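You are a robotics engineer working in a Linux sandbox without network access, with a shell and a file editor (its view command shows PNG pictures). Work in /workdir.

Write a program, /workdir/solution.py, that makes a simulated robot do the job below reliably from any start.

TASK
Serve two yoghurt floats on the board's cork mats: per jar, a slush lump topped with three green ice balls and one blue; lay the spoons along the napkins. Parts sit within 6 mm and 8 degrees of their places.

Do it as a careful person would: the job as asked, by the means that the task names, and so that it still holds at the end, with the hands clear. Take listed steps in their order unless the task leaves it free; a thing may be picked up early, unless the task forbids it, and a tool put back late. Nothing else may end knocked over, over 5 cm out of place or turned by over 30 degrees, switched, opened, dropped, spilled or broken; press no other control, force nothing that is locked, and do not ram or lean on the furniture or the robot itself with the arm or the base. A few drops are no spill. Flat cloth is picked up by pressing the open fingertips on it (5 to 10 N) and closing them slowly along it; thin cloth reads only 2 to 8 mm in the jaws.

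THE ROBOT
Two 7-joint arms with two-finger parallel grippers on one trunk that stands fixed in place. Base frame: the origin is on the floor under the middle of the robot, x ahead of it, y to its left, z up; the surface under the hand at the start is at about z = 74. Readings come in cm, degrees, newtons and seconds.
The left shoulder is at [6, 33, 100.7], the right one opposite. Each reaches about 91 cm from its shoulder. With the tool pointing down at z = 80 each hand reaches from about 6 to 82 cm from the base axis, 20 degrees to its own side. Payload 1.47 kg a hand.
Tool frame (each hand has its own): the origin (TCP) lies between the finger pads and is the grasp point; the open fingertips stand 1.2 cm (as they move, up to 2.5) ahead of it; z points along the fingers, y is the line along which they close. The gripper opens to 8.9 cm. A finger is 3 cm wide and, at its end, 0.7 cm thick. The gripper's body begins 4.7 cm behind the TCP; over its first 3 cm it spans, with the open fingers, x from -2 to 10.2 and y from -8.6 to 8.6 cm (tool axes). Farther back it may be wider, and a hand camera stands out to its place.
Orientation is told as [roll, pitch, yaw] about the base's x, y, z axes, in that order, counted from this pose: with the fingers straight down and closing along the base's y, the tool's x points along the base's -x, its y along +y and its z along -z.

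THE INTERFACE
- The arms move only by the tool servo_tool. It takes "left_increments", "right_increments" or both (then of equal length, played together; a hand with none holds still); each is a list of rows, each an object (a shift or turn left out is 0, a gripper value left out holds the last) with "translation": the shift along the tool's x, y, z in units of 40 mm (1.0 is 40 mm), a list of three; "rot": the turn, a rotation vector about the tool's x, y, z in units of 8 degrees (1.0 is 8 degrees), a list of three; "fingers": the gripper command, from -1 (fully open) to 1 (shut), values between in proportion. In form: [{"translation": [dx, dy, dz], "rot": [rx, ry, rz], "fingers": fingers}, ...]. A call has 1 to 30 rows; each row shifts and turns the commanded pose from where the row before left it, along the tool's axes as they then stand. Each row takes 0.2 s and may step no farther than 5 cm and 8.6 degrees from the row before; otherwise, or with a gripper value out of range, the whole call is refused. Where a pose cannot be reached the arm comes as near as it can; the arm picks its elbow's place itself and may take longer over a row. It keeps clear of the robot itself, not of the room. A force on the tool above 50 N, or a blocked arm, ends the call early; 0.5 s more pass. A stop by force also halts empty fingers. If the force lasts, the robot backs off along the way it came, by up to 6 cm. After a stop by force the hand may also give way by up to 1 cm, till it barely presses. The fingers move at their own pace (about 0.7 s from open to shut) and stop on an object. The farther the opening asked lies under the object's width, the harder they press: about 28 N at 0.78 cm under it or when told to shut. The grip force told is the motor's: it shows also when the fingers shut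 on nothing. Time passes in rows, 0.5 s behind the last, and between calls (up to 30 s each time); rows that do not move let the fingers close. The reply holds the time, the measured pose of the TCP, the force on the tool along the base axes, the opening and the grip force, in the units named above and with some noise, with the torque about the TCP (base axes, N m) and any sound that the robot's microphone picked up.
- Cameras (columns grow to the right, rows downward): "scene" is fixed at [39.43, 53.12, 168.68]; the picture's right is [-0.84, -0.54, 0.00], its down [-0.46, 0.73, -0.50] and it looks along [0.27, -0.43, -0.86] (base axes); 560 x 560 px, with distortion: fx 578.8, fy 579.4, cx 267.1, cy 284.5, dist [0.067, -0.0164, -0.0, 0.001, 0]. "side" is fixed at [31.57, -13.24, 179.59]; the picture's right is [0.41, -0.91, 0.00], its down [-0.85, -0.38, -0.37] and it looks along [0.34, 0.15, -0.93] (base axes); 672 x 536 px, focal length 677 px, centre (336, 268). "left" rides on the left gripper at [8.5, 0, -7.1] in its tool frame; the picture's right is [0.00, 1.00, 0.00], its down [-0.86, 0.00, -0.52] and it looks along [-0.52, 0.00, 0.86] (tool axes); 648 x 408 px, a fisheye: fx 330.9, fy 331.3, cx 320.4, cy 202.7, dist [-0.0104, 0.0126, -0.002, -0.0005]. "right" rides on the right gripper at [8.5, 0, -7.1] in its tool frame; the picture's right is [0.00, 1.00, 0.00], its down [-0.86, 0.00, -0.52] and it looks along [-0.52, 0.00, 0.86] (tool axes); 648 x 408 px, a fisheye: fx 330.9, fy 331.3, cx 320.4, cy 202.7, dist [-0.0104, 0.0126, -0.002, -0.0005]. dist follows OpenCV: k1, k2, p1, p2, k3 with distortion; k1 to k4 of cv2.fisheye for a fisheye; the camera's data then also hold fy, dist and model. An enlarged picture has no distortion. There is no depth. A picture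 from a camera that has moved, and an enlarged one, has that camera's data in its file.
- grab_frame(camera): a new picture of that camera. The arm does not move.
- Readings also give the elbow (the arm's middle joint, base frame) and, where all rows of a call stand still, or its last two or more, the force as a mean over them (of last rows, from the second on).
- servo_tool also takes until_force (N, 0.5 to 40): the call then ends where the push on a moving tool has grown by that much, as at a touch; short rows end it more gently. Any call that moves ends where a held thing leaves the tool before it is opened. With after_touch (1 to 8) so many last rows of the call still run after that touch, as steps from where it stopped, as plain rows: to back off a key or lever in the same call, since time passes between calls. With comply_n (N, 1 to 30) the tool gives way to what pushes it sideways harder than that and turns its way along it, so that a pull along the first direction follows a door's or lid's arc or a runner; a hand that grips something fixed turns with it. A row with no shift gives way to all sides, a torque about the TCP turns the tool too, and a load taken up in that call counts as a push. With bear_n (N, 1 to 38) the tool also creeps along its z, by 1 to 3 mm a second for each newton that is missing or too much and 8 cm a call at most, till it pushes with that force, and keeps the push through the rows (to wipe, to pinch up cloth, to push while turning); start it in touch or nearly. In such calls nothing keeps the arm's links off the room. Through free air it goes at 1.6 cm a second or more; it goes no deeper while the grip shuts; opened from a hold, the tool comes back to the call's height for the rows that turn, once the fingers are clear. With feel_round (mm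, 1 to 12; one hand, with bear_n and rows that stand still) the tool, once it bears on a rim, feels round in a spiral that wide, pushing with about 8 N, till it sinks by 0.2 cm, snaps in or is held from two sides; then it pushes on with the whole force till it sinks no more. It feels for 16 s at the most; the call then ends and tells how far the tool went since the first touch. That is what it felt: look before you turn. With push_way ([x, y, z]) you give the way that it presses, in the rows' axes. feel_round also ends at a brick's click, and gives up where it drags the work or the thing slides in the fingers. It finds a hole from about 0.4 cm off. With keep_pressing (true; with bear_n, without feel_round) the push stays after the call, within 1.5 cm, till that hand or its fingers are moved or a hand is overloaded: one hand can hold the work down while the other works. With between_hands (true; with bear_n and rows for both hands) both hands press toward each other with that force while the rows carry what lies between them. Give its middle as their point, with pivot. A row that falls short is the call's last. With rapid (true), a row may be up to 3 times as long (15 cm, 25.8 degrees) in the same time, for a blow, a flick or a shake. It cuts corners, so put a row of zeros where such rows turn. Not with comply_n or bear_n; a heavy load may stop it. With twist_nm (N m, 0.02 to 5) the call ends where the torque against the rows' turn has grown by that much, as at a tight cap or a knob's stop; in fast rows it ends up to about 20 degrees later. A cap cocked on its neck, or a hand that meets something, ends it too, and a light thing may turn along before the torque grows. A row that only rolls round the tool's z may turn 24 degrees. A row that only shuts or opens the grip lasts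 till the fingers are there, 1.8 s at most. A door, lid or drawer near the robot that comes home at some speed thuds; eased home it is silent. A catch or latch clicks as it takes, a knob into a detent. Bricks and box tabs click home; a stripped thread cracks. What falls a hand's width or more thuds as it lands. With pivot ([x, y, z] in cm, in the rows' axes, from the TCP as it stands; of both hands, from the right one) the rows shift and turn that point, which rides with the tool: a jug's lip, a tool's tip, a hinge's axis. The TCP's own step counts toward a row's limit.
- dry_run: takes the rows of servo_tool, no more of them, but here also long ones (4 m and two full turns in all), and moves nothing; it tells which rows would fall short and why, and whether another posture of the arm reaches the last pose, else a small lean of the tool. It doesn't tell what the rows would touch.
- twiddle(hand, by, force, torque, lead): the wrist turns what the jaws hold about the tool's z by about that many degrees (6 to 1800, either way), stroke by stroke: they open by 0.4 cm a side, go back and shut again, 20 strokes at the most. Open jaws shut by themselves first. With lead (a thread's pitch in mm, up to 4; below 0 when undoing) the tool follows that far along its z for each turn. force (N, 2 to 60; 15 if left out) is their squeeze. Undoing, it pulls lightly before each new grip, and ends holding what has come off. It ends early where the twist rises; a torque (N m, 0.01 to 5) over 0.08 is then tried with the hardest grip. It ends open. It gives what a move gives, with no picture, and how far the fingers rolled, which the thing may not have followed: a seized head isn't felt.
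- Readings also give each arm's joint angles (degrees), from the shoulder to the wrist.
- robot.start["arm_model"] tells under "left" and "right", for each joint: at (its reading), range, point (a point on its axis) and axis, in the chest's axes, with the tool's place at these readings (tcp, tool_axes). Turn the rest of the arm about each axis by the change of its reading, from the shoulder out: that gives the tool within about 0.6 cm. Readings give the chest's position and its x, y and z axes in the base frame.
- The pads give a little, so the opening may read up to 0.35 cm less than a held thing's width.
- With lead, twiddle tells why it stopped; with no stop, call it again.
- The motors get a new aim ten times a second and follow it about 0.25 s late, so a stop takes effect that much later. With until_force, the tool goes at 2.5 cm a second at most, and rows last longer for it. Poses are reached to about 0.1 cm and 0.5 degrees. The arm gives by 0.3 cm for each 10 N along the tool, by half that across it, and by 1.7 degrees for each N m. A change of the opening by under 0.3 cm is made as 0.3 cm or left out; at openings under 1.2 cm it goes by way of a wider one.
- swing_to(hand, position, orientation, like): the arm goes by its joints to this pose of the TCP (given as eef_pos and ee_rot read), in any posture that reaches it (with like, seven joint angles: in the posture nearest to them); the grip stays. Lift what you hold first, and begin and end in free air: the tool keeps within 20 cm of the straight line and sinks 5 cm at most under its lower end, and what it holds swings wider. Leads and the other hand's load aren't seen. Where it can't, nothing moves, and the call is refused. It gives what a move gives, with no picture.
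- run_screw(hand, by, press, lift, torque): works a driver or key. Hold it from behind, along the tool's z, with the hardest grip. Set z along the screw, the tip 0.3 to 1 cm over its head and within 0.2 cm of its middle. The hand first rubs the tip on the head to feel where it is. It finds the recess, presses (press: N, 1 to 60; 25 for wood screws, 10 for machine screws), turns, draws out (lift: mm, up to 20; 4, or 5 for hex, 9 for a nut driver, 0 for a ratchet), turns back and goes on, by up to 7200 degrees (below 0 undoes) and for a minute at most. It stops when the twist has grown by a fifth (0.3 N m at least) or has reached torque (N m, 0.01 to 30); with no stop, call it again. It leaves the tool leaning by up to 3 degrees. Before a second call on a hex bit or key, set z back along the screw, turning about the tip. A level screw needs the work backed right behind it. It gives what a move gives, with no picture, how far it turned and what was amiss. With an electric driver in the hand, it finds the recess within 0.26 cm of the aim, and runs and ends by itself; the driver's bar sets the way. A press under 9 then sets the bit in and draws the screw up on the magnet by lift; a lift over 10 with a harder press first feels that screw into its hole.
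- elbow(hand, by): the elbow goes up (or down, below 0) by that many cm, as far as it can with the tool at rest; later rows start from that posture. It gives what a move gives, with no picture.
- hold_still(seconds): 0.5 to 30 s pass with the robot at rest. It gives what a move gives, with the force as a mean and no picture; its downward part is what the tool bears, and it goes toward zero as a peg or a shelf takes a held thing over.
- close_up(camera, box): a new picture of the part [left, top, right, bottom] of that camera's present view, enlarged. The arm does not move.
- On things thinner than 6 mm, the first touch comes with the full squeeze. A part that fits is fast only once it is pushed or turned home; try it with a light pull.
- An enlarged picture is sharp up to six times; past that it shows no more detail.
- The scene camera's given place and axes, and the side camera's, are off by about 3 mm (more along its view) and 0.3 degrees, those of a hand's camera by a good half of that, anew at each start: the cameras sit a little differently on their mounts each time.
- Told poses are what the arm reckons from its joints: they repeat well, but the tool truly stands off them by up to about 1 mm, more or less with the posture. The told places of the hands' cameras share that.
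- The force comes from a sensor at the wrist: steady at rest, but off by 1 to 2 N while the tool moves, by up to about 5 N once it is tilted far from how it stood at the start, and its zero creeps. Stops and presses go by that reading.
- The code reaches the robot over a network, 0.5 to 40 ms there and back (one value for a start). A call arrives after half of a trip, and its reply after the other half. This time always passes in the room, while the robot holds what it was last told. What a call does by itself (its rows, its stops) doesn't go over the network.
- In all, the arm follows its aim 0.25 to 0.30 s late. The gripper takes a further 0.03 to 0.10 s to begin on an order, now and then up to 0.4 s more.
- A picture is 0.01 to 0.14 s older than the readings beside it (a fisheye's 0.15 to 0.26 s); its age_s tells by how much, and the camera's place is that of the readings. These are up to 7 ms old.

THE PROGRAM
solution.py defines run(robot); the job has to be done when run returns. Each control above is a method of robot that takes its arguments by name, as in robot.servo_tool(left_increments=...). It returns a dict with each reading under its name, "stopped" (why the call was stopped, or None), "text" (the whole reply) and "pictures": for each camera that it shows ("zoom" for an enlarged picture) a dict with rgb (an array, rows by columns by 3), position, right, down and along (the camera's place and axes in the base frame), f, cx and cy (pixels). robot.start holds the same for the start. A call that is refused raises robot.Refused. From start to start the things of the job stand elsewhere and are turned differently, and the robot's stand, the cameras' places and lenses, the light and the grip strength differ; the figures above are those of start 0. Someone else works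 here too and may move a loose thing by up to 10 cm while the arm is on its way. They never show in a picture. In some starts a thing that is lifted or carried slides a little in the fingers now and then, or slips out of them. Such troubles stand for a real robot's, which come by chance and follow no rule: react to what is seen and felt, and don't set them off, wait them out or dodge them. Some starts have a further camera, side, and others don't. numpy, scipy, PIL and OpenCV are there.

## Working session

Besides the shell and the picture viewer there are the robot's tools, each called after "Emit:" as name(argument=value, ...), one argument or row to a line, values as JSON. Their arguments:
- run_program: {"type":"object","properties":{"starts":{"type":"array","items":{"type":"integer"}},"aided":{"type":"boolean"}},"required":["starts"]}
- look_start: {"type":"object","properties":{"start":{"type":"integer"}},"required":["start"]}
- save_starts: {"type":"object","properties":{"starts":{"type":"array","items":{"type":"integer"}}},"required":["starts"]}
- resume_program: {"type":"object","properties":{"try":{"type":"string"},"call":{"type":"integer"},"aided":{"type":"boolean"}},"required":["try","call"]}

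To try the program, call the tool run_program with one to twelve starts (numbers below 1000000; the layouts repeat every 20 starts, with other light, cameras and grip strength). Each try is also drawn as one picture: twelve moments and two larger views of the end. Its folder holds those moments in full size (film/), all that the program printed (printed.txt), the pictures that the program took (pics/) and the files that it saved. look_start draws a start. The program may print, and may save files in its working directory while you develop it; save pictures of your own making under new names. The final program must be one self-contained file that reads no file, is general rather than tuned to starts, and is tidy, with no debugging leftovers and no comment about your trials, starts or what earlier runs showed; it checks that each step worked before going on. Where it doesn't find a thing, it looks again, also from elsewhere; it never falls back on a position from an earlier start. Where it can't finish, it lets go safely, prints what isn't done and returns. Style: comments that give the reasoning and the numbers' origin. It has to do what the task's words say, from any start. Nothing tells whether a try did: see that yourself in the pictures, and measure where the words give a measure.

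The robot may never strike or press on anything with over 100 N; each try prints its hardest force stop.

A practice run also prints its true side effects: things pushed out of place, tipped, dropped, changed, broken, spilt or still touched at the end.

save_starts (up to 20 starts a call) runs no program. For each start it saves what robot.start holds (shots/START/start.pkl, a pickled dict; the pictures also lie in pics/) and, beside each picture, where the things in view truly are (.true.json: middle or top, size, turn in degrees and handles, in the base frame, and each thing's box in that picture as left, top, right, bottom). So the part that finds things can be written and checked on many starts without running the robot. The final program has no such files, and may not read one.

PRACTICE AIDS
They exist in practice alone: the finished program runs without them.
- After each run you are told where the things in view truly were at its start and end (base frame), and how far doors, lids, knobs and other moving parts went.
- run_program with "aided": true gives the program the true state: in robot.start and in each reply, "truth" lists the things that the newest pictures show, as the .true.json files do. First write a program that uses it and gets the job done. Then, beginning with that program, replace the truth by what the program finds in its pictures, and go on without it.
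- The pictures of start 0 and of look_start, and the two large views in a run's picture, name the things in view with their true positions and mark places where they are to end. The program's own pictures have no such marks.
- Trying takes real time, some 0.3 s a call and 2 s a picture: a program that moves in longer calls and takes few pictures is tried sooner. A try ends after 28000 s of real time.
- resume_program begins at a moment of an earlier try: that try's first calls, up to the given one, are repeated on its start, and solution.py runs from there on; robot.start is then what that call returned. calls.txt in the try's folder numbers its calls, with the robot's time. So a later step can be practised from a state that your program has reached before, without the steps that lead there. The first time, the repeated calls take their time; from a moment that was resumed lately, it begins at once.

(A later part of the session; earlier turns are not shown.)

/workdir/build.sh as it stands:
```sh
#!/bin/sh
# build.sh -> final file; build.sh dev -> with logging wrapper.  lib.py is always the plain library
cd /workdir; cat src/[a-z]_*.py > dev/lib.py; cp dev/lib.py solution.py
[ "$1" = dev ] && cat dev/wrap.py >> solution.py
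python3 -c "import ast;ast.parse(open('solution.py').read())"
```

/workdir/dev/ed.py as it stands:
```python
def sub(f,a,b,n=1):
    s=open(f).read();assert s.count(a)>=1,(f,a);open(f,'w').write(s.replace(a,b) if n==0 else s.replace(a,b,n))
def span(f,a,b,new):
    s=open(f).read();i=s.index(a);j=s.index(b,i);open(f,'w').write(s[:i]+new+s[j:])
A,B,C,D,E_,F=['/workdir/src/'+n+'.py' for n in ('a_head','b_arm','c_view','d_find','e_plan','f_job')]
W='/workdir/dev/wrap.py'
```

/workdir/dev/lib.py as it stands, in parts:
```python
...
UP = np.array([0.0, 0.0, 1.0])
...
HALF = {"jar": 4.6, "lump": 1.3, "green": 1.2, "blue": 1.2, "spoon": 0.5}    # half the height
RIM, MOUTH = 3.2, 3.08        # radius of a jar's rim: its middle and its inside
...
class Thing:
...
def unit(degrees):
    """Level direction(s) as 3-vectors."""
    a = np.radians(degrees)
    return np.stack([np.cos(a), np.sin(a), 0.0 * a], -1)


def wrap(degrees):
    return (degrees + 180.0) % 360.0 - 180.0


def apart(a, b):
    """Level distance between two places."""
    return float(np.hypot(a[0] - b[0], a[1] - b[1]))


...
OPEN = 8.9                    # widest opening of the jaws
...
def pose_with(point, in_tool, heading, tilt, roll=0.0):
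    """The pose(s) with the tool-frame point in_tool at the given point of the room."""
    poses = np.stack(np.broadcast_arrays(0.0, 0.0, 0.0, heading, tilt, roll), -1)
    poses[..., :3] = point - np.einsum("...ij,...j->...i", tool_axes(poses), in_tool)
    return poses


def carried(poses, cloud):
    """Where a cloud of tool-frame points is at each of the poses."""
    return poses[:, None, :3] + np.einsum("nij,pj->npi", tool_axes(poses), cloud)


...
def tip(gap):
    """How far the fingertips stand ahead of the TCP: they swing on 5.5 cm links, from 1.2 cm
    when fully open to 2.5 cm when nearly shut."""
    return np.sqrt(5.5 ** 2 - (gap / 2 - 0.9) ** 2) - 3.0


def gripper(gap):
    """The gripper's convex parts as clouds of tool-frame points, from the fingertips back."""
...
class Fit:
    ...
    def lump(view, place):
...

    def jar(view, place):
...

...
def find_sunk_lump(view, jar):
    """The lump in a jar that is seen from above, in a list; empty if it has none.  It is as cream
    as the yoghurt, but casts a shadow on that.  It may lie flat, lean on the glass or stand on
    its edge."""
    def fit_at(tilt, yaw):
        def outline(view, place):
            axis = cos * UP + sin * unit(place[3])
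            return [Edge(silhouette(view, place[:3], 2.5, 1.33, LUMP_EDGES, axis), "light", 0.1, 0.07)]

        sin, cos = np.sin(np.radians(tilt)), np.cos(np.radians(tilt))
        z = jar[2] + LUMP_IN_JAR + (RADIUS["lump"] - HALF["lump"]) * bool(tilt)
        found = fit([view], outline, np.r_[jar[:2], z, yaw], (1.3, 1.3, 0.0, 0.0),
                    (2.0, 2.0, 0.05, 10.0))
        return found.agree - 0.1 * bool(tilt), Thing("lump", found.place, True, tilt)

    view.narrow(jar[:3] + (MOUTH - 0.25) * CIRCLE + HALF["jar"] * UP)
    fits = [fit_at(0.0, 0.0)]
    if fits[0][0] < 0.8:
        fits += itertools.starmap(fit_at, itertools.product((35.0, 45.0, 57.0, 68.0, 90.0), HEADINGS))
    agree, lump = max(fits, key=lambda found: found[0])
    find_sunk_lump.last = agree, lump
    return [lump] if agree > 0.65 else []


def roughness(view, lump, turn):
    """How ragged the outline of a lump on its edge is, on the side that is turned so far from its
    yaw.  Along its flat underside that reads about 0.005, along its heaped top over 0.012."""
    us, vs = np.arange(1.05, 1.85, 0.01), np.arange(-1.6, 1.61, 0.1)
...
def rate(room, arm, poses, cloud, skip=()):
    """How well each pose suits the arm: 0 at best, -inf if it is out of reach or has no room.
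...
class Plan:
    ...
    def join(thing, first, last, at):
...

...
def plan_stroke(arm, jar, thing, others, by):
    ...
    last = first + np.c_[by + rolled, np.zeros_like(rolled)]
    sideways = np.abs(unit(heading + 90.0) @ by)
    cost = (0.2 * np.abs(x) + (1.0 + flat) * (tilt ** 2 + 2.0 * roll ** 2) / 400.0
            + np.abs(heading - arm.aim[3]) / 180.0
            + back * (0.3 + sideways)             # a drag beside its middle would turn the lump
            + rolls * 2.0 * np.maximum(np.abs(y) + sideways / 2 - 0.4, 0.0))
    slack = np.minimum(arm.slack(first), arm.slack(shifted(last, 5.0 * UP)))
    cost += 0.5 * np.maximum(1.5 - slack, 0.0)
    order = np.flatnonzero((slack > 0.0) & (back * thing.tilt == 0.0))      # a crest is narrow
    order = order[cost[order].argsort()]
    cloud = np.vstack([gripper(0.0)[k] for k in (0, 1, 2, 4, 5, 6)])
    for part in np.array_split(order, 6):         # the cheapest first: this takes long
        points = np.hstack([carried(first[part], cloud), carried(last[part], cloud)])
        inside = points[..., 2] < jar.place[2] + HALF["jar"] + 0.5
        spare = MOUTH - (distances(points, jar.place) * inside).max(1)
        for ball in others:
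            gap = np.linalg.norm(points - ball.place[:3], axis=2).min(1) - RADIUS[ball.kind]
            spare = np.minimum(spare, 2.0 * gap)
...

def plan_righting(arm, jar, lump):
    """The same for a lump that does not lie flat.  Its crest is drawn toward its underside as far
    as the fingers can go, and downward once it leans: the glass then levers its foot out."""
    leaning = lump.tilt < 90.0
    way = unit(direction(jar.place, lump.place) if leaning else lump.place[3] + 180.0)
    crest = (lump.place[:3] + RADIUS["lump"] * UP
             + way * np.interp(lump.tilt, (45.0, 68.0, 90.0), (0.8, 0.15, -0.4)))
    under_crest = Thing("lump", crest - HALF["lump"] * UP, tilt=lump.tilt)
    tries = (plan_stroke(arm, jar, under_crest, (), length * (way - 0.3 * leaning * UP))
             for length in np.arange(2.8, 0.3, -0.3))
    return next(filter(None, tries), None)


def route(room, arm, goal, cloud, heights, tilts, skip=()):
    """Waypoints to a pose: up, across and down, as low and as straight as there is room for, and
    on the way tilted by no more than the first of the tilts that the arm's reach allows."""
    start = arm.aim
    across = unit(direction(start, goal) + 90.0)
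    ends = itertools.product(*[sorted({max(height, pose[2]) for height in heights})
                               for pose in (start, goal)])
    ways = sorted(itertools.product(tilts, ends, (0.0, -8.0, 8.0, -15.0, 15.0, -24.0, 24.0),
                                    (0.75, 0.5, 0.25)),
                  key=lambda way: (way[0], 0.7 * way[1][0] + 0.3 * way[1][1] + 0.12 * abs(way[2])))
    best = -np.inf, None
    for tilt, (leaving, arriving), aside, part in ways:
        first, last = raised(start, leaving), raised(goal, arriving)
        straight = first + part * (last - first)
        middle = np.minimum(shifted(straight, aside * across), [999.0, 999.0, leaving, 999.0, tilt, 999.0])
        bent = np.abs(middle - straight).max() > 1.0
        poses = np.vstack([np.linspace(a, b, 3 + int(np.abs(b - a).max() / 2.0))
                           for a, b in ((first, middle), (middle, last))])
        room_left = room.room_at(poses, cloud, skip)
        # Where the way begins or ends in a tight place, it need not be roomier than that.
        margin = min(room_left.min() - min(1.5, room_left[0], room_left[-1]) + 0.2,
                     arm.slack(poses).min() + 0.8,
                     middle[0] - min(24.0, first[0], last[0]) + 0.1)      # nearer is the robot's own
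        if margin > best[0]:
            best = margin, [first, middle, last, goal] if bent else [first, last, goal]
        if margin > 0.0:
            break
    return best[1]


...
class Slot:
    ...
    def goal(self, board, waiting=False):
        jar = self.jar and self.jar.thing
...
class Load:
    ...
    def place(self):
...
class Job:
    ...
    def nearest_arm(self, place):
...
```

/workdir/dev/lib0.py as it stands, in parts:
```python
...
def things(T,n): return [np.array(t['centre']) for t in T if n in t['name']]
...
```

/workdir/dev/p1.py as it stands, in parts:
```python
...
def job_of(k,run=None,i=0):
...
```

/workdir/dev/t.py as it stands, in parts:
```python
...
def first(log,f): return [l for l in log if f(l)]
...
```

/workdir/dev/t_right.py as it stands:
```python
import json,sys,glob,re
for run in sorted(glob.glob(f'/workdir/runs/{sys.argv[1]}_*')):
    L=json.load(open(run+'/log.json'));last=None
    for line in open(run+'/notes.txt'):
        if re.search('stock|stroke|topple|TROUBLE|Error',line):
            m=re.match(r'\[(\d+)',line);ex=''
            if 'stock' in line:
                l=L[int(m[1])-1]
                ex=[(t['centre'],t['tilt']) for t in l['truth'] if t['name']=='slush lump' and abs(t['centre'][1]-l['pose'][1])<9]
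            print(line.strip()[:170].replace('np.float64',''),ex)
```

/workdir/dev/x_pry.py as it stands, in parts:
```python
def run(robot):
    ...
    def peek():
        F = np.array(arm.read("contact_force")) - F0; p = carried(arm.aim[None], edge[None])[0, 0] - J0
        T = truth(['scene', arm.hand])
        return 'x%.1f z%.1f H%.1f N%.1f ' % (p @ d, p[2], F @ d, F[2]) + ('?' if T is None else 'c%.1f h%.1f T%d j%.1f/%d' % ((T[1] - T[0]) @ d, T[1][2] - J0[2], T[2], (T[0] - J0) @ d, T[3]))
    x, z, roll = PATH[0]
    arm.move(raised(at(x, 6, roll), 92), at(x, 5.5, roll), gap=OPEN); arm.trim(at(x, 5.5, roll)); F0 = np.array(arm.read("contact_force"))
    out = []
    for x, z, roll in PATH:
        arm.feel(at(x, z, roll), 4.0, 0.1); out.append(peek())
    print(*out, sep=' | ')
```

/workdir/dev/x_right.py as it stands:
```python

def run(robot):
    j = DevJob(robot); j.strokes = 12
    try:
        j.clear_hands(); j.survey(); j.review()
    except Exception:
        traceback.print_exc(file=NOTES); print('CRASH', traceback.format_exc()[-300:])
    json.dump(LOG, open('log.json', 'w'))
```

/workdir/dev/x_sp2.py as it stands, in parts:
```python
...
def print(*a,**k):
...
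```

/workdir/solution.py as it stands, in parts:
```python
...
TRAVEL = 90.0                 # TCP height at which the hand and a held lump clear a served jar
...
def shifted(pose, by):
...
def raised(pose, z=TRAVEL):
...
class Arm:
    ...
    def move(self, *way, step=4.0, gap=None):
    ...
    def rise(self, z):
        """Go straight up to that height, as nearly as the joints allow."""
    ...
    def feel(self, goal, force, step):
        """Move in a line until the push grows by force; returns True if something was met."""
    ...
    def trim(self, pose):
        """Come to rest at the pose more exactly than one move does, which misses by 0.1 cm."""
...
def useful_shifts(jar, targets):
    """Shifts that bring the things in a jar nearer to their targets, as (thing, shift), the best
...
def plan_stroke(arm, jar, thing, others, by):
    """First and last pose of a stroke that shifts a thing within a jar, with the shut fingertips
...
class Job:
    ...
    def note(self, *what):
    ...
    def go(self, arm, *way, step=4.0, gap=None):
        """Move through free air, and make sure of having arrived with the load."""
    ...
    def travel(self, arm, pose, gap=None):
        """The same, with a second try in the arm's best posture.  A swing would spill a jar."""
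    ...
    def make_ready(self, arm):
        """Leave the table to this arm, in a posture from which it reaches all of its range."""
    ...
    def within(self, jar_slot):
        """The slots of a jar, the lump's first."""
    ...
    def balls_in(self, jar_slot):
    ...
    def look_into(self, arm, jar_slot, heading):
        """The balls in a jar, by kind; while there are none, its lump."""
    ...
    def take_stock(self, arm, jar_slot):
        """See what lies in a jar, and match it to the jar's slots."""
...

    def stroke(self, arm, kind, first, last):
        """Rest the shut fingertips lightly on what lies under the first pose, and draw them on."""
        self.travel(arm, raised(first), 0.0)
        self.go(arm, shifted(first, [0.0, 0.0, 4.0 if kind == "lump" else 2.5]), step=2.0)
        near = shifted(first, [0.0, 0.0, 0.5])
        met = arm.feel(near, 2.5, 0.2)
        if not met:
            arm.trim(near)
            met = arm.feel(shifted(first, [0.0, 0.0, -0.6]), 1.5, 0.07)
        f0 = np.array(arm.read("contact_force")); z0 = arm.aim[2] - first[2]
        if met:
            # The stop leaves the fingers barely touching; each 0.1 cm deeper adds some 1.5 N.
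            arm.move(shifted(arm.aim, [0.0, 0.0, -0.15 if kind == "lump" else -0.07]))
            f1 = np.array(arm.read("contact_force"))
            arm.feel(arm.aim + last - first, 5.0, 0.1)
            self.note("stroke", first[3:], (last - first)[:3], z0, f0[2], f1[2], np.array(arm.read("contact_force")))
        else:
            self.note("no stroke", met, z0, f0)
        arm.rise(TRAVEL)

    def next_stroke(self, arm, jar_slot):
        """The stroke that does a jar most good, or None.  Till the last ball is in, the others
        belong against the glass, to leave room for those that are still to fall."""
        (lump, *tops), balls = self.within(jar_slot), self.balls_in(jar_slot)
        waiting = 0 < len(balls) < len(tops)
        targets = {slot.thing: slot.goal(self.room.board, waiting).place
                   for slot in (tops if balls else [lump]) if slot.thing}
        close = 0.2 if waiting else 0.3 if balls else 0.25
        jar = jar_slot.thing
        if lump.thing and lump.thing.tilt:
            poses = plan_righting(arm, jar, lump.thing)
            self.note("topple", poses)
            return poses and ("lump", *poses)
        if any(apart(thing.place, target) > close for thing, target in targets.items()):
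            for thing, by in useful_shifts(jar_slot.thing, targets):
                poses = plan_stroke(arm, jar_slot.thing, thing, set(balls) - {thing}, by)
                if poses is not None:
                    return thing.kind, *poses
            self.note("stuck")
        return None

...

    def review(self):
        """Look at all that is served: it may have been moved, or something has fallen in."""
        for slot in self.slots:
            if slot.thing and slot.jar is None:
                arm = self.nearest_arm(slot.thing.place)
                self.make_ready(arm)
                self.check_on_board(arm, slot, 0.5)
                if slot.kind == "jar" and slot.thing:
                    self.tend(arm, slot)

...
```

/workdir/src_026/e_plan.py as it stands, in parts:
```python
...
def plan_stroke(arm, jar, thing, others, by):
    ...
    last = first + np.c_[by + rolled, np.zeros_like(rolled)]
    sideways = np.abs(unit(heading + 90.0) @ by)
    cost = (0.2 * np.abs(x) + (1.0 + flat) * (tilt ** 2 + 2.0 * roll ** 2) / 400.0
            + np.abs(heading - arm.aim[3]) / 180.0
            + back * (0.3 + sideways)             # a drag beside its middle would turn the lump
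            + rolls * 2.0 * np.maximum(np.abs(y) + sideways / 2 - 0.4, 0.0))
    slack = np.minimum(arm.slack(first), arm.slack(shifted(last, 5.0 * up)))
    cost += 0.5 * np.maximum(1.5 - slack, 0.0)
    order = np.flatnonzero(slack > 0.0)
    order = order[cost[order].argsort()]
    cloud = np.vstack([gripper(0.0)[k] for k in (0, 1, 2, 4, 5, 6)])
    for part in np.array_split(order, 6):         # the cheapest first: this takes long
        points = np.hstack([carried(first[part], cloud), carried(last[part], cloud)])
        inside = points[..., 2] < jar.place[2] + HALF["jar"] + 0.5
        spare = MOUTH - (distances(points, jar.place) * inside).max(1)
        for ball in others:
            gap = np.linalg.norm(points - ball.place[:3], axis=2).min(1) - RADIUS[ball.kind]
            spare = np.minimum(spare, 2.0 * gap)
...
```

```bash
cd /workdir && python3 - <<'EOF'
import sys;sys.path.insert(0,'dev')
from ed import *
sub(D,'''    find_sunk_lump.last = agree, lump
''','''    find_sunk_lump.last = agree, lump
    # The outline is much the same either way round.  One that leans has its top toward the axis.
    if lump.tilt == 90.0:
        lump.place[3] += max((0.0, 180.0), key=lambda turn: roughness(view, lump.place, turn))
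    elif unit(lump.place[3]) @ (lump.place[:3] - jar[:3]) > 0.0:
        lump.place[3] += 180.0
''')
span(E_,'def plan_righting','def route','''def plan_pry(room, arm, jar, lump):
    """The poses of a stroke that topples a lump onto its underside, or None.  One finger of the
    open hand goes down behind its top and pushes it against the glass, which levers its foot out.
    The path is that of a point near its crest, along the way that it falls and above the jar's
    middle; it begins as far back as there is room, if need be on the crest."""
    way = unit(lump.place[3] + 180.0)
    across = np.cross(UP, way)
    behind = (lump.place - jar.place)[:3] @ way - HALF["lump"] - 0.4
    path = np.array([(0.0, 3.0), (0.3, 3.0), (0.85, 3.35), (1.4, 3.1), (1.7, 2.2)]) @ [way, UP]
    bearing, best = arm.bearing(jar.place), (-np.inf, None)
    turn, tilt, roll, aside = np.array(list(itertools.product(
        (-15.0, 0.0, 15.0), np.arange(-24.0, 25.0, 8.0), np.arange(-16.0, 17.0, 8.0),
        np.arange(-0.6, 0.7, 0.3)))).T
    parts = gripper(OPEN)
    for side, finger in ((1.0, parts[:3]), (-1.0, parts[4:7])):
        heading = bearing + wrap(lump.place[3] + 90.0 * side + turn - bearing)
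        edge = np.array([0.0, side * OPEN / 2, tip(OPEN)])
        poses = np.array([pose_with(jar.place[:3] + point + np.outer(aside, across), edge, heading,
                                    tilt, roll) for point in path])
        # How far back each pose could go, and how far on, before the finger meets the glass.
        points = np.array([carried(row, np.vstack(finger)) for row in poses]) - jar.place[:3]
        chord = np.sqrt(np.maximum((MOUTH - 0.15) ** 2 - (points @ across) ** 2, 0.0))
        chord[points[..., 2] > HALF["jar"] + 0.3] = np.inf
        back, on = (chord + points @ way).min(2), (chord - points @ way).min(2)
        start = np.maximum(-back[0], behind)
        poses[0, :, :3] += np.outer(start, way)
        score = np.min([rate(room, arm, row, np.vstack(parts), [jar]) for row in poses[[0, -1]]], 0)
        score -= (4.0 * (start - behind) + np.abs(turn) / 20.0 + np.abs(aside)
                  + (tilt ** 2 + roll ** 2) / 600.0)
        score[(back[0] < 0.5) | (on.min(0) < 0.0)] = -np.inf
        if score.max() > best[0]:
            best = score.max(), poses[:, score.argmax()]
    return best[1]


''')
sub(E_,'''    order = np.flatnonzero((slack > 0.0) & (back * thing.tilt == 0.0))      # a crest is narrow
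''','''    order = np.flatnonzero(slack > 0.0)
''')
EOF
./build.sh dev; sed -n 1,60p dev/p1.py; sed -n 1,40p dev/data.py
```

```text
from d2 import *
import pickle,copy
from multiprocessing import Pool
class R: pass
LAY={}
for r in sorted(glob.glob('/workdir/runs/022*')+glob.glob('/workdir/runs/037*')+glob.glob('/workdir/runs/044*')): LAY[int(r.split('start')[1])%20]=r
def job_of(k,run=None,i=0):
    f=f'/tmp/room{k}.pkl';r=R();r.start=pickle.load(open(f'/workdir/shots/{k}/start.pkl','rb'));job=S.Job(r)
    if run is None and os.path.exists(f): job.room=pickle.load(open(f,'rb'));return job
    log=getlog(run or LAY[k]);job.sweep=lambda:sweep(log,i);job.survey()
    if run is None: pickle.dump(job.room,open(f,'wb'))
    return job
def detail(room,p):
    arm=p.arm;pose=S.pose_for(arm,'spoon',p.hold,p.goal)
    cloud=np.vstack(S.gripper(2.6)+S.gripper(1)[0:8:4])
    return f"s{min(arm.slack(pose),arm.slack(S.raised(pose))):.1f}c{room.room_at(pose[None],cloud,[p.thing])[0]:.1f}"
def simulate(job,only=None):
    room,out=job.room,[]
    for sl in job.slots:
        goal=sl.goal(room.board)
        if only and sl.kind not in only:
            t=room.loose(sl.kind)[0];t.place=goal.place;t.served=True;sl.thing=t;continue
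        for leg in range(3):
            t0=time.time();p=S.plan_move(room,job.arms,room.loose(sl.kind),goal)
            if p is None: out.append(sl.kind+'FAIL');return out
            if sl.kind=='spoon' or p.score<-3 or p.goal is not goal:
                out.append(f"{sl.kind[0]}{p.arm.hand[0].upper()}{p.hold.tilt:.0f}"+(f"r{p.hold.roll:.0f}" if p.hold.roll else '')+(f"v{p.hold.family[0]:.1f}h{p.hold.heading:.0f}{detail(room,p)}" if sl.kind=='spoon' else '')+f"({p.score:.1f})"+('' if p.goal is goal else f'>>{time.time()-t0:.0f}s'))
            p.thing.place=p.goal.place.copy()
            if p.goal is goal: p.thing.served=True;sl.thing=p.thing;break
    return out
def one(k):
    job=job_of(k);return f"{k} {job.room.board[[0,1,3]].round()} "+' '.join(simulate(job,sys.argv[1:]))
if __name__=='__main__':
    for o in Pool(2).imap(one,range(20)): print(o)
import sys,glob,json,os,numpy as np,cv2
sys.path.insert(0,'/workdir/dev');sys.path.insert(0,'/workdir')
from cam import *
def survey(run):
    log=json.load(open(run+'/log.json'))
    fs=sorted(f for f in glob.glob(run+'/pics/*.png') if not os.path.basename(f).startswith('000'))
    assert len(fs)==len(log),(run,len(fs),len(log))
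    for l,f in zip(log,fs): l['file']=f; l['pic']=load(f)
    return log
SURVEYS=sorted(glob.glob('/workdir/runs/010_*')+glob.glob('/workdir/runs/011_*'))
```

```bash
cd /workdir/dev && cat > p4.py <<'EOF'
from p1 import *
def one(k):
    job=job_of(k);room=job.room;out=[]
    room.things=[]
    for sl in job.slots[:2]:
        sl.thing=S.Thing('jar',sl.goal(room.board).place,True);room.things.append(sl.thing)
    for sl in job.slots[:2]:
        jar=sl.thing;arm=job.nearest_arm(jar.place);row=[];t0=time.time()
        for yaw in range(0,360,30):
            L=S.Thing('lump',np.r_[jar.place[:3]+.6*S.unit(yaw)+1.28*S.UP,yaw],True,90.)
            p=S.plan_pry(room,arm,jar,L)
            if p is None: row.append('NONE');continue
            e=np.array([0,S.OPEN/2,S.tip(S.OPEN)]);x=min((S.carried(p[:1],(e*[1,s,1])[None])[0,0]-jar.place[:3])@S.unit(yaw+180) for s in (1,-1))
            row.append('%.1f/%d/%d'%(x,p[0][4],p[0][5]))
        out.append('%d d%d '%(k,S.apart(arm.shoulder,jar.place))+' '.join(row))
    return '\n'.join(out)+' %.1fs'%((time.time()-t0)/12)
if __name__=='__main__':
    for o in Pool(2).imap(one,range(20)): print(o)
EOF
time python3 p4.py
```

```text
0 d72 -1.8/0/-16 -1.8/0/16 -1.8/0/16 -1.6/8/8 -1.4/16/0 -1.4/24/0 -0.9/16/-16 -0.8/16/16 -1.1/24/8 -1.3/16/8 -1.6/8/-8 -1.8/0/-16
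0 d70 -1.8/0/16 -1.8/0/16 -1.6/8/8 -1.5/8/8 -1.1/16/-8 -0.9/0/-16 -0.9/8/16 -1.4/16/0 -1.4/8/0 -1.8/0/-16 -1.8/0/-16 -1.8/0/-16 0.2s
1 d51 -1.8/0/16 -1.8/0/16 -1.8/0/16 -1.5/-8/0 -1.8/0/16 -1.8/0/16 -1.8/0/-16 -1.8/0/-16 -1.8/0/-16 -1.8/0/-16 -1.8/0/-16 -1.8/0/-16
1 d59 -1.8/0/16 -1.8/0/16 -1.8/0/16 -1.8/0/16 -1.6/0/8 -1.5/0/0 -1.6/0/-8 -1.8/0/-16 -1.8/0/-16 -1.5/8/0 -1.8/0/-16 -1.8/0/16 0.3s
2 d76 -1.5/8/8 -1.4/16/8 -1.6/16/16 -1.1/24/-8 -0.6/24/-16 NONE NONE -0.8/24/8 -1.4/24/0 -1.6/8/-16 -1.8/0/-16 -1.8/0/-16
2 d62 -1.8/0/16 -1.8/0/16 -1.8/0/16 -1.6/0/8 -1.5/0/0 -1.5/0/0 -1.5/8/0 -1.6/0/-8 -1.8/0/-16 -1.8/0/-16 -1.8/0/-16 -1.8/0/16 0.2s
3 d57 -1.8/0/16 -1.8/0/16 -1.8/0/16 -1.5/8/0 -1.8/0/16 -1.6/0/8 -1.6/0/-8 -1.8/0/-16 -1.8/0/-16 -1.8/0/-16 -1.8/0/-16 -1.8/0/-16
3 d62 -1.8/0/-16 -1.8/0/-16 -1.8/0/16 -1.8/0/16 -1.8/0/16 -1.6/0/8 -1.5/0/0 -1.5/0/0 -1.5/0/0 -1.4/0/0 -1.8/0/-16 -1.8/0/-16 0.3s
4 d56 -1.8/0/16 -1.8/0/16 -1.8/0/16 -1.8/0/16 -1.6/0/8 -1.6/0/-8 -1.5/-8/0 -1.8/0/-16 -1.8/0/-16 -1.8/0/-16 -1.8/0/-16 -1.8/0/16
4 d69 -1.5/-8/0 -1.8/0/16 -1.8/0/16 -1.8/0/16 -1.6/8/8 -1.4/16/0 -1.1/16/-8 -0.9/0/16 -1.2/16/8 -1.4/8/0 -1.6/8/-8 -1.8/0/-16 0.2s
5 d54 -1.8/0/16 -1.8/0/16 -1.8/0/16 -1.4/0/0 -1.8/0/16 -1.8/0/16 -1.8/0/-16 -1.8/0/-16 -1.8/0/-16 -1.8/0/-16 -1.8/0/-16 -1.8/0/-16
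5 d61 -1.8/0/-16 -1.8/0/-16 -1.8/0/16 -1.8/0/16 -1.8/0/16 -1.6/0/8 -1.5/0/0 -1.5/0/0 -1.5/0/0 -1.4/0/0 -1.8/0/-16 -1.8/0/-16 0.3s
6 d41 -1.8/0/16 -1.8/0/16 -1.8/0/16 -1.8/0/16 -1.8/0/16 -1.8/0/-16 -1.5/0/-8 -1.6/0/-8 -1.8/0/-16 -1.8/0/-16 -1.6/0/-8 -1.6/0/8
6 d51 -1.5/0/8 -1.6/0/8 -1.8/0/16 -1.8/0/16 -1.8/0/16 -1.8/0/-16 -1.8/0/-16 -1.8/0/-16 -1.8/0/-16 -1.8/0/-16 -1.8/0/-16 -1.8/0/16 0.3s
7 d53 -1.8/0/16 -1.8/0/16 -1.8/0/16 -1.4/0/0 -1.8/0/16 -1.8/0/16 -1.8/0/-16 -1.8/0/-16 -1.8/0/-16 -1.8/0/-16 -1.8/0/-16 -1.8/0/-16
7 d59 -1.8/0/16 -1.8/0/16 -1.8/0/16 -1.8/0/16 -1.6/0/8 -1.5/0/0 -1.6/0/-8 -1.8/0/-16 -1.8/0/-16 -1.4/0/0 -1.8/0/-16 -1.8/0/-16 0.3s
8 d58 -1.8/0/16 -1.8/0/16 -1.8/0/16 -1.4/0/0 -1.6/0/8 -1.6/0/8 -1.6/0/-8 -1.8/0/-16 -1.8/0/-16 -1.8/0/-16 -1.8/0/-16 -1.8/0/-16
8 d56 -1.8/0/-16 -1.8/0/16 -1.8/0/16 -1.8/0/16 -1.8/0/16 -1.8/0/16 -1.6/0/8 -1.6/0/-8 -1.8/0/-16 -1.4/0/0 -1.8/0/-16 -1.8/0/-16 0.3s
9 d61 -1.8/0/16 -1.8/0/16 -1.8/0/16 -1.5/0/8 -1.6/8/8 -1.5/0/0 -1.5/0/0 -1.6/0/-8 -1.8/0/-16 -1.8/0/-16 -1.8/0/-16 -1.8/0/-16
9 d61 -1.8/0/-16 -1.8/0/16 -1.8/0/16 -1.8/0/16 -1.8/0/16 -1.6/0/8 -1.5/0/0 -1.5/0/0 -1.6/8/-8 -1.5/0/-8 -1.8/0/-16 -1.8/0/-16 0.3s
10 d57 -1.6/-8/8 -1.8/0/16 -1.8/0/16 -1.8/0/16 -1.6/0/8 -1.6/0/8 -1.6/0/-8 -1.8/0/-16 -1.8/0/-16 -1.8/0/-16 -1.8/0/-16 -1.5/0/-8
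10 d42 -1.8/0/16 -1.8/0/16 -1.8/0/16 -1.8/0/16 -1.8/0/16 -1.5/0/0 -1.5/0/0 -1.8/0/-16 -1.8/0/-16 -1.8/0/-16 -1.8/0/-16 -1.6/0/8 0.3s
11 d62 -1.8/0/16 -1.8/0/16 -1.8/0/16 -1.5/0/8 -1.6/0/8 -1.5/0/0 -1.5/0/0 -1.5/0/0 -1.6/0/-8 -1.8/0/-16 -1.8/0/-16 -1.8/0/-16
11 d67 -1.8/0/16 -1.8/0/16 -1.8/0/16 -1.6/8/8 -1.4/8/0 -1.3/0/-8 -1.3/0/8 -1.4/8/0 -1.6/8/-8 -1.5/0/-8 -1.8/0/-16 -1.8/0/-16 0.2s
12 d52 -1.8/0/16 -1.8/0/16 -1.8/0/16 -1.5/-8/0 -1.8/0/16 -1.8/0/16 -1.8/0/-16 -1.8/0/-16 -1.8/0/-16 -1.8/0/-16 -1.8/0/-16 -1.8/0/-16
12 d59 -1.8/0/16 -1.8/0/16 -1.8/0/16 -1.8/0/16 -1.6/0/8 -1.5/0/0 -1.6/0/-8 -1.8/0/-16 -1.8/0/-16 -1.5/8/0 -1.8/0/-16 -1.8/0/-16 0.3s
13 d58 -1.8/0/16 -1.8/0/16 -1.8/0/16 -1.5/0/8 -1.6/0/8 -1.6/0/8 -1.6/0/-8 -1.8/0/-16 -1.8/0/-16 -1.8/0/-16 -1.8/0/-16 -1.8/0/-16
13 d65 -1.8/0/-16 -1.8/0/16 -1.8/0/16 -1.8/0/16 -1.8/0/16 -1.6/8/8 -1.4/8/0 -1.3/0/8 -1.4/8/0 -1.5/8/0 -1.8/0/-16 -1.8/0/-16 0.3s
14 d46 -1.8/0/16 -1.8/0/16 -1.8/0/16 -1.8/0/16 -1.8/0/16 -1.8/0/-16 -1.4/0/0 -1.8/0/-16 -1.8/0/-16 -1.8/0/-16 -1.8/0/-16 -1.8/0/16
14 d60 -1.4/0/0 -1.8/0/16 -1.8/0/16 -1.8/0/16 -1.6/8/8 -1.5/0/0 -1.5/0/0 -1.6/0/-8 -1.8/0/-16 -1.8/0/-16 -1.8/0/-16 -1.8/0/-16 0.2s
15 d40 -1.8/0/16 -1.8/0/16 -1.8/0/16 -1.8/0/16 -1.8/0/16 -1.8/0/-16 -1.4/0/0 -1.8/0/-16 -1.8/0/-16 -1.8/0/-16 -1.6/0/-8 -1.6/0/8
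15 d53 -1.4/0/0 -1.8/0/16 -1.8/0/16 -1.8/0/16 -1.8/0/16 -1.8/0/16 -1.8/0/-16 -1.8/0/-16 -1.8/0/-16 -1.8/0/-16 -1.8/0/-16 -1.8/0/-16 0.2s
16 d69 -1.8/0/16 -1.8/0/16 -1.6/8/8 -1.4/8/0 -1.2/16/-8 -0.9/0/-16 -0.9/0/16 -1.4/16/0 -1.6/8/-8 -1.5/8/0 -1.6/0/-8 -1.8/0/-16
16 d62 -1.8/0/16 -1.8/0/16 -1.8/0/16 -1.5/0/8 -1.5/0/0 -1.5/0/0 -1.5/0/0 -1.6/8/-8 -1.8/0/-16 -1.8/0/-16 -1.8/0/-16 -1.8/0/-16 0.2s
17 d53 -1.8/0/-16 -1.8/0/16 -1.8/0/16 -1.8/0/16 -1.8/0/16 -1.8/0/16 -1.5/-8/0 -1.8/0/-16 -1.8/0/-16 -1.8/0/-16 -1.8/0/-16 -1.8/0/-16
17 d68 -1.5/8/0 -1.8/0/16 -1.8/0/16 -1.8/0/16 -1.6/8/8 -1.4/16/0 -1.2/8/-8 -0.9/0/16 -1.4/24/0 -1.4/8/0 -1.8/0/-16 -1.8/0/-16 0.2s
18 d53 -1.8/0/16 -1.8/0/16 -1.8/0/16 -1.5/-8/0 -1.8/0/16 -1.8/0/16 -1.8/0/-16 -1.8/0/-16 -1.8/0/-16 -1.8/0/-16 -1.8/0/-16 -1.8/0/-16
18 d60 -1.8/0/16 -1.8/0/16 -1.8/0/16 -1.6/0/8 -1.6/8/8 -1.5/0/0 -1.6/8/-8 -1.8/0/-16 -1.8/0/-16 -1.5/8/0 -1.8/0/-16 -1.8/0/16 0.3s
19 d56 -1.5/0/-8 -1.6/8/-8 -1.8/0/16 -1.8/0/16 -1.8/0/16 -1.8/0/16 -1.8/0/16 -1.6/0/8 -1.6/0/-8 -1.8/0/-16 -1.8/0/-16 -1.8/0/-16
19 d42 -1.8/0/-16 -1.6/0/-8 -1.6/0/8 -1.8/0/16 -1.8/0/16 -1.8/0/16 -1.5/0/8 -1.6/-8/8 -1.8/0/-16 -1.8/0/-16 -1.8/0/-16 -1.8/0/-16 0.2s
real	1m3.254s
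user	1m53.376s
sys	0m7.837s
```

```bash
cd /workdir && python3 - <<'EOF'
import sys;sys.path.insert(0,'dev')
from ed import *
sub(E_,'''        (-15.0, 0.0, 15.0), np.arange(-24.0, 25.0, 8.0), np.arange(-16.0, 17.0, 8.0),''','''        np.arange(-30.0, 31.0, 15.0), np.arange(-16.0, 33.0, 8.0), np.arange(-16.0, 17.0, 8.0),''')
sub(E_,'''np.abs(turn) / 20.0 + np.abs(aside)
                  + (tilt ** 2 + roll ** 2) / 600.0)''','''(turn / 15.0) ** 2 + np.abs(aside)
                  + (tilt ** 2 + roll ** 2) / 600.0)''')
span(F,'    def stroke(self','    def review(self','''    def stroke(self, arm, kind, first, last):
        """Rest the shut fingertips lightly on what lies under the first pose, and draw them on.
        Returns whether they found it there."""
        self.travel(arm, raised(first), 0.0)
        self.go(arm, shifted(first, [0.0, 0.0, 4.0 if kind == "lump" else 2.5]), step=2.0)
        near = shifted(first, [0.0, 0.0, 0.5])
        met = arm.feel(near, 2.5, 0.2)
        if not met:
            arm.trim(near)
            met = arm.feel(shifted(first, [0.0, 0.0, -0.6]), 1.5, 0.07)
        self.note("stroke", met, first[3:], (last - first)[:3], arm.aim[2] - first[2])
        if met:
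            # The stop leaves the fingers barely touching; each 0.1 cm deeper adds some 1.5 N.
            arm.move(shifted(arm.aim, [0.0, 0.0, -0.15 if kind == "lump" else -0.07]))
            arm.feel(arm.aim + last - first, 5.0, 0.1)
        arm.rise(TRAVEL)
        return met

    def topple(self, arm, jar_slot):
        """Push a lump that does not lie flat over onto its underside; returns whether that could
        be tried.  Upside down it could not be mended, so three looks vote on the side."""
        jar, slot = jar_slot.thing, self.within(jar_slot)[0]
        sightings, lump = [slot.thing], slot.thing
        if lump.tilt > 60.0:
            for turn in (-45.0, 45.0):
                sightings += self.look_into(arm, jar_slot, arm.bearing(jar.place) + turn).get("lump", [])
        mean = unit(np.array([seen.place[3] for seen in sightings])).sum(0)
        lump.place[3] += 180.0 * (unit(lump.place[3]) @ mean < 0.0)
        poses = plan_pry(self.room, arm, jar, lump)
        self.note("topple", [(round(seen.place[3]), seen.tilt) for seen in sightings], poses is not None and poses[0][3:])
        if poses is None:
            return False
        first, *path = poses
        self.travel(arm, raised(first), OPEN)
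        self.go(arm, shifted(first, 2.5 * UP), step=2.0)
        arm.trim(shifted(first, 2.5 * UP))
        if arm.feel(first, 1.5, 0.08):        # on its crest: then it is dragged at that height
            path = [raised(pose, arm.aim[2] - 0.12) for pose in (first, *path)]
        start = arm.aim
        self.note("stroke", start[2] - first[2])
        if any(arm.feel(pose, 5.0, 0.1) for pose in path):
            self.note("stroke stopped", arm.aim - first)
            arm.move(raised(start, arm.aim[2]), step=0.1)     # let go at once, it would rock back
        arm.rise(TRAVEL)
        return True

    def next_stroke(self, arm, jar_slot):
        """The stroke that does a jar most good, or None.  Till the last ball is in, the others
        belong against the glass, to leave room for those that are still to fall."""
        (lump, *tops), balls = self.within(jar_slot), self.balls_in(jar_slot)
        waiting = 0 < len(balls) < len(tops)
        targets = {slot.thing: slot.goal(self.room.board, waiting).place
                   for slot in (tops if balls else [lump]) if slot.thing}
        close = 0.2 if waiting else 0.3 if balls else 0.25
        if any(apart(thing.place, target) > close for thing, target in targets.items()):
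            for thing, by in useful_shifts(jar_slot.thing, targets):
                poses = plan_stroke(arm, jar_slot.thing, thing, set(balls) - {thing}, by)
                if poses is not None:
                    return thing.kind, *poses
            self.note("stuck")
        return None

    def tend(self, arm, jar_slot):
        """Look into a jar and shift what lies amiss, stroke by stroke."""
        if apart(arm.shoulder, jar_slot.thing.place) > 73.0:      # it would have to lean much
            arm = self.nearest_arm(jar_slot.thing.place)
        self.make_ready(arm)
        self.take_stock(arm, jar_slot)
        lump, misses = self.within(jar_slot)[0], 0
        for _ in range(min(self.strokes, 20)):
            if lump.thing and lump.thing.tilt:
                arm = self.nearest_arm(jar_slot.thing.place)
                self.make_ready(arm)
                misses += not self.topple(arm, jar_slot)
            elif stroke := self.next_stroke(arm, jar_slot):
                misses += not self.stroke(arm, *stroke)
            else:
                break
            self.strokes -= 1
            self.take_stock(arm, jar_slot)
            if misses > 2:
                break

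''')
EOF
./build.sh dev; cat dev/x_right.py >> solution.py; python3 --version
```

```text
Python 3.13.15
```

Emit:
resume_program(
  try="046_start910",
  call=138,
  aided=true,
)

```text
start 910: the program ran to its end; ended at 370 s after 106 calls; force stops 0; side effects: none; picture: runs/051_start910/film.png
truly, at the start (base frame, cm): serving board middle [45.7, 7.6, 74.9], turned 162.0 degrees; glass jar middle [64.9, 31.0, 78.6], turned -108.0 degrees; slush lump middle [48.6, 40.3, 75.7], turned -89.0 degrees; float spoon middle [71.0, -20.9, 76.1], turned -108.0 degrees; green ice ball middle [77.7, -9.9, 75.2], turned -34.0 degrees; green ice ball middle [58.8, -7.6, 75.2], turned -159.0 degrees; green ice ball middle [50.6, -39.2, 75.2], turned 55.0 degrees; blue ice ball middle [69.2, -2.5, 75.2], turned 178.0 degrees; glass jar middle [72.3, 15.6, 78.6], turned 160.0 degrees; slush lump middle [48.7, 32.3, 75.7], turned -89.0 degrees; float spoon middle [69.4, -25.8, 76.1], turned -108.0 degrees; green ice ball middle [49.1, -7.8, 75.2], turned 8.0 degrees; green ice ball middle [72.5, -7.8, 75.2], turned -36.0 degrees; green ice ball middle [78.0, -32.6, 75.2], turned 129.0 degrees; blue ice ball middle [70.5, -14.0, 75.2], turned 167.0 degrees; ice ball mould middle [55.5, -24.0, 74.4], turned -90.0 degrees
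truly, at the end (base frame, cm): serving board middle [45.7, 7.6, 74.9], turned 162.0 degrees; glass jar middle [56.2, 4.1, 79.8], turned -137.0 degrees; slush lump middle [56.1, 4.1, 79.9], turned 166.0 degrees; float spoon middle [71.0, -20.9, 76.1], turned -108.0 degrees; green ice ball middle [77.7, -9.9, 75.2], turned -34.0 degrees; green ice ball middle [58.8, -7.6, 75.2], turned -159.0 degrees; green ice ball middle [50.6, -39.2, 75.2], turned 55.0 degrees; blue ice ball middle [69.2, -2.5, 75.2], turned 178.0 degrees; glass jar middle [41.0, 9.1, 79.8], turned 145.0 degrees; slush lump middle [48.7, 32.3, 75.7], turned -89.0 degrees; float spoon middle [69.4, -25.8, 76.1], turned -108.0 degrees; green ice ball middle [49.1, -7.8, 75.2], turned 8.0 degrees; green ice ball middle [72.5, -7.8, 75.2], turned -36.0 degrees; green ice ball middle [78.0, -32.6, 75.2], turned 129.0 degrees; blue ice ball middle [70.5, -14.0, 75.2], turned 167.0 degrees; slush dish middle [48.7, 36.3, 74.4], turned -89.0 degrees
```

Emit:
resume_program(
  try="044_start526",
  call=199,
  aided=true,
)

```text
start 526: the program ran to its end; ended at 422 s after 87 calls; force stops 0; side effects: none; picture: runs/052_start526/film.png
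truly, at the start (base frame, cm): serving board middle [43.5, 2.9, 74.9], turned 10.0 degrees; glass jar middle [57.3, 42.0, 78.6], turned -148.0 degrees; slush lump middle [58.8, 28.7, 75.7], turned -54.0 degrees; float spoon middle [70.8, -23.1, 76.1], turned -81.0 degrees; green ice ball middle [66.9, -8.2, 75.2], turned -153.0 degrees; green ice ball middle [51.1, -11.8, 75.2], turned 31.0 degrees; green ice ball middle [33.7, -27.9, 75.2], turned -101.0 degrees; blue ice ball middle [48.9, -42.2, 75.2], turned 130.0 degrees; glass jar middle [75.9, 15.7, 78.6], turned 85.0 degrees; slush lump middle [63.5, 22.2, 75.7], turned -54.0 degrees; float spoon middle [71.7, -28.2, 76.1], turned -81.0 degrees; green ice ball middle [44.5, -21.5, 75.2], turned -67.0 degrees; green ice ball middle [51.4, -31.1, 75.7], turned -2.0 degrees; green ice ball middle [73.7, -14.5, 75.2], turned -89.0 degrees; blue ice ball middle [61.1, -46.7, 75.2], turned -144.0 degrees; ice ball mould middle [53.7, -28.8, 74.4], turned -86.0 degrees
truly, at the end (base frame, cm): serving board middle [43.5, 2.9, 74.9], turned 10.0 degrees; glass jar middle [32.7, 0.9, 79.8], turned 166.0 degrees; slush lump middle [58.8, 28.7, 75.7], turned -54.0 degrees; float spoon middle [70.8, -23.1, 76.1], turned -81.0 degrees; green ice ball middle [66.9, -8.2, 75.2], turned -153.0 degrees; green ice ball middle [51.1, -11.8, 75.2], turned 31.0 degrees; green ice ball middle [33.7, -27.9, 75.2], turned -101.0 degrees; blue ice ball middle [48.9, -42.2, 75.2], turned 130.0 degrees; glass jar middle [48.4, 3.8, 79.8], turned 71.0 degrees; slush lump middle [32.6, 1.1, 79.9], turned -83.0 degrees; float spoon middle [71.7, -28.2, 76.1], turned -81.0 degrees; green ice ball middle [44.5, -21.5, 75.2], turned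 -67.0 degrees; green ice ball middle [51.4, -31.1, 75.7], turned -2.0 degrees; green ice ball middle [73.7, -14.5, 75.2], turned -89.0 degrees; blue ice ball middle [61.1, -46.7, 75.2], turned -144.0 degrees; slush dish middle [61.1, 25.5, 74.4], turned -54.0 degrees
```

Emit:
resume_program(
  try="037_start169",
  call=132,
  aided=true,
)

```text
start 169: the program ran to its end; ended at 400 s after 115 calls; force stops 0; side effects: none; picture: runs/053_start169/film.png
truly, at the start (base frame, cm): serving board middle [61.5, -1.6, 74.9], turned -97.0 degrees; glass jar middle [82.7, 17.2, 78.6], turned 86.0 degrees; slush lump middle [56.2, 30.4, 75.7], turned -125.0 degrees; float spoon middle [71.4, -26.4, 76.1], turned -87.0 degrees; green ice ball middle [39.4, -9.7, 75.2], turned -155.0 degrees; green ice ball middle [50.0, -44.8, 75.2], turned -50.0 degrees; green ice ball middle [31.0, -21.4, 75.2], turned 159.0 degrees; blue ice ball middle [49.7, 7.0, 75.2], turned -97.0 degrees; glass jar middle [84.1, 31.7, 78.6], turned 138.0 degrees; slush lump middle [51.7, 23.9, 75.7], turned -125.0 degrees; float spoon middle [71.6, -31.6, 76.1], turned -87.0 degrees; green ice ball middle [44.7, -18.5, 75.2], turned -91.0 degrees; green ice ball middle [76.0, -19.0, 75.2], turned 168.0 degrees; green ice ball middle [59.7, -43.2, 75.2], turned -35.0 degrees; blue ice ball middle [45.7, -34.8, 75.2], turned -89.0 degrees; ice ball mould middle [55.5, -29.0, 74.4], turned -90.0 degrees
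truly, at the end (base frame, cm): serving board middle [61.5, -1.6, 74.9], turned -97.0 degrees; glass jar middle [61.0, -6.6, 79.8], turned 71.0 degrees; slush lump middle [62.7, 9.3, 79.9], turned -160.0 degrees; float spoon middle [71.4, -26.4, 76.1], turned -87.0 degrees; green ice ball middle [39.4, -9.7, 75.2], turned -155.0 degrees; green ice ball middle [50.0, -44.8, 75.2], turned -50.0 degrees; green ice ball middle [31.0, -21.4, 75.2], turned 159.0 degrees; blue ice ball middle [49.7, 7.0, 75.2], turned -97.0 degrees; glass jar middle [62.8, 9.4, 79.8], turned 108.0 degrees; slush lump middle [51.7, 23.9, 75.7], turned -125.0 degrees; float spoon middle [71.6, -31.6, 76.1], turned -87.0 degrees; green ice ball middle [44.7, -18.5, 75.2], turned -91.0 degrees; green ice ball middle [76.0, -19.0, 75.2], turned 168.0 degrees; green ice ball middle [59.7, -43.2, 75.2], turned -35.0 degrees; blue ice ball middle [45.7, -34.8, 75.2], turned -89.0 degrees; ice ball mould middle [55.5, -29.0, 74.4], turned -90.0 degrees
```

```bash
cd /workdir; for n in 051 052 053; do echo == $n; python3 dev/t_right.py $n; done
```

```text
== 051
[10 t244] stock [-0.11 -0.7 ] off 0.71 [((231.44591476512463), 90.0)] [([56.1, 3.5, 81.0], 96)]
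[12 t262] topple [(231, 90.0), (231, 90.0), (231, 90.0)] [-38.55   0.   -16.  ] 
[12 t281] stroke 0.39 
[13 t296] stock [0.75 0.75] off 1.06 [((225.52901191204612), 90.0)] [([57.1, 5.0, 81.0], 96)]
[15 t309] topple [(226, 90.0), (228, 90.0), (227, 90.0)] [-44.47   0.     0.  ] 
[15 t327] stroke 0.0 
[16 t341] stock [-0.33 -0.42] off 0.53 [] [([55.8, 3.7, 79.9], 0)]
[16 t353] stroke True [-44.96   0.     0.  ] [0.35 0.4  0.  ] -0.03 
[17 t361] stock [-0.03  0.01] off 0.03 [] [([56.1, 4.1, 79.9], 0)]
[19 t370] stock off [] []
== 052
[10 t334] stock [-0.72 -0.33] off 0.79 [((229.8206338906814), 90.0)] [([31.9, 0.6, 81.1], 90)]
[12 t348] topple [(230, 90.0), (230, 90.0), (230, 90.0)] [-40.18   0.   -16.  ] 
[12 t363] stroke 0.67 
[13 t379] stock [0.29 0.85] off 0.89 [((231.1693905131173), 57.0)] [([33.0, 1.9, 80.9], 51)]
[13 t379] topple [(231, 57.0)] [-38.83   0.     0.  ] 
[13 t399] stroke 0.0 
[14 t413] stock [0.01 0.18] off 0.18 [] [([32.6, 1.1, 79.9], 0)]
[16 t422] stock off [] [([32.6, 1.1, 79.9], 0)]
== 053
[10 t257] stock [0.62 0.6 ] off 0.86 [((397.0199910415118), 90.0)] [([63.4, 10.0, 81.0], 96)]
[12 t276] topple [(397, 90.0), (397, 90.0)] [-52.98   0.    16.  ] 
[12 t296] stroke 0.49 
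[13 t312] stock [-0.61 -0.33] off 0.69 [((35.659533303387185), 90.0)] [([62.0, 8.9, 81.0], 96)]
[15 t324] topple [(36, 90.0), (35, 90.0), (36, 90.0)] [-54.34   0.     0.  ] 
[15 t342] stroke 0.0 
[16 t358] stock [-0.21 -0.88] off 0.91 [] [([62.5, 8.5, 79.9], 0)]
[16 t376] stroke True [-82.56   0.     0.  ] [0.2  0.75 0.  ] -0.11 
[17 t385] stock [-0.05 -0.11] off 0.12 [] [([62.7, 9.3, 79.9], 0), ([51.7, 23.9, 75.7], 0)]
[19 t400] stock off [] []
```

```bash
cd /workdir && ./build.sh && cat dev/x_pry.py >> solution.py && sed -i 's/arm.feel(at(x, z, roll), 4.0, 0.1)/arm.feel(at(x, z, roll), 6.0, 0.1)/' solution.py && cat >> solution.py <<'EOF'
UNDER=51
PATH=[(x,3.27,16) for x in (-1.8,-1.3,-0.7,0,0.4,0.7,1.0,1.3,1.7)]+[(1.7,4.5,16)]
EOF
```

```text
(no output)
```

Emit:
resume_program(
  try="046_start910",
  call=138,
  aided=true,
)

```text
start 910: the program ran to its end; ended at 222 s after 29 calls; force stops 0; side effects: none; picture: runs/054_start910/film.png
truly, at the start (base frame, cm): serving board middle [45.7, 7.6, 74.9], turned 162.0 degrees; glass jar middle [64.9, 31.0, 78.6], turned -108.0 degrees; slush lump middle [48.6, 40.3, 75.7], turned -89.0 degrees; float spoon middle [71.0, -20.9, 76.1], turned -108.0 degrees; green ice ball middle [77.7, -9.9, 75.2], turned -34.0 degrees; green ice ball middle [58.8, -7.6, 75.2], turned -159.0 degrees; green ice ball middle [50.6, -39.2, 75.2], turned 55.0 degrees; blue ice ball middle [69.2, -2.5, 75.2], turned 178.0 degrees; glass jar middle [72.3, 15.6, 78.6], turned 160.0 degrees; slush lump middle [48.7, 32.3, 75.7], turned -89.0 degrees; float spoon middle [69.4, -25.8, 76.1], turned -108.0 degrees; green ice ball middle [49.1, -7.8, 75.2], turned 8.0 degrees; green ice ball middle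 [72.5, -7.8, 75.2], turned -36.0 degrees; green ice ball middle [78.0, -32.6, 75.2], turned 129.0 degrees; blue ice ball middle [70.5, -14.0, 75.2], turned 167.0 degrees; ice ball mould middle [55.5, -24.0, 74.4], turned -90.0 degrees
truly, at the end (base frame, cm): serving board middle [45.7, 7.6, 74.9], turned 162.0 degrees; glass jar middle [56.2, 4.1, 79.8], turned -138.0 degrees; slush lump middle [55.8, 3.6, 79.9], turned 87.0 degrees; float spoon middle [71.0, -20.9, 76.1], turned -108.0 degrees; green ice ball middle [77.7, -9.9, 75.2], turned -34.0 degrees; green ice ball middle [58.8, -7.6, 75.2], turned -159.0 degrees; green ice ball middle [50.6, -39.2, 75.2], turned 55.0 degrees; blue ice ball middle [69.2, -2.5, 75.2], turned 178.0 degrees; glass jar middle [41.0, 9.1, 79.8], turned 145.0 degrees; slush lump middle [48.7, 32.3, 75.7], turned -89.0 degrees; float spoon middle [69.4, -25.8, 76.1], turned -108.0 degrees; green ice ball middle [49.1, -7.8, 75.2], turned 8.0 degrees; green ice ball middle [72.5, -7.8, 75.2], turned -36.0 degrees; green ice ball middle [78.0, -32.6, 75.2], turned 129.0 degrees; blue ice ball middle [70.5, -14.0, 75.2], turned 167.0 degrees; slush dish middle [48.7, 36.3, 74.4], turned -89.0 degrees
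c -0.53 s 0.30 t96 y.d 1.0 z.d -0.17
x-1.8 z3.3 H-0.6 N2.6 c-0.5 h1.2 T95 j0.0/0 | x-1.3 z3.3 H-0.6 N0.7 c0.2 h1.2 T96 j0.0/0 | x-0.7 z3.3 H-0.4 N1.0 c0.8 h1.2 T95 j0.0/0 | x-0.0 z3.3 H-1.3 N2.6 c1.2 h1.2 T95 j0.1/1 | x0.4 z3.3 H-1.5 N3.5 c1.2 h1.2 T92 j0.3/3 | x0.7 z3.3 H-1.8 N4.2 c1.4 h1.2 T91 j0.3/4 | x1.0 z3.3 H-2.5 N4.7 c1.5 h1.2 T89 j0.5/6 | x1.3 z3.3 H-1.8 N5.6 c1.5 h1.2 T88 j0.6/7 | x1.7 z3.3 H-2.2 N6.3 c1.6 h1.2 T86 j0.8/10 | x1.7 z4.5 H-0.2 N-0.1 c-0.6 h0.1 T180 j0.0/0
```

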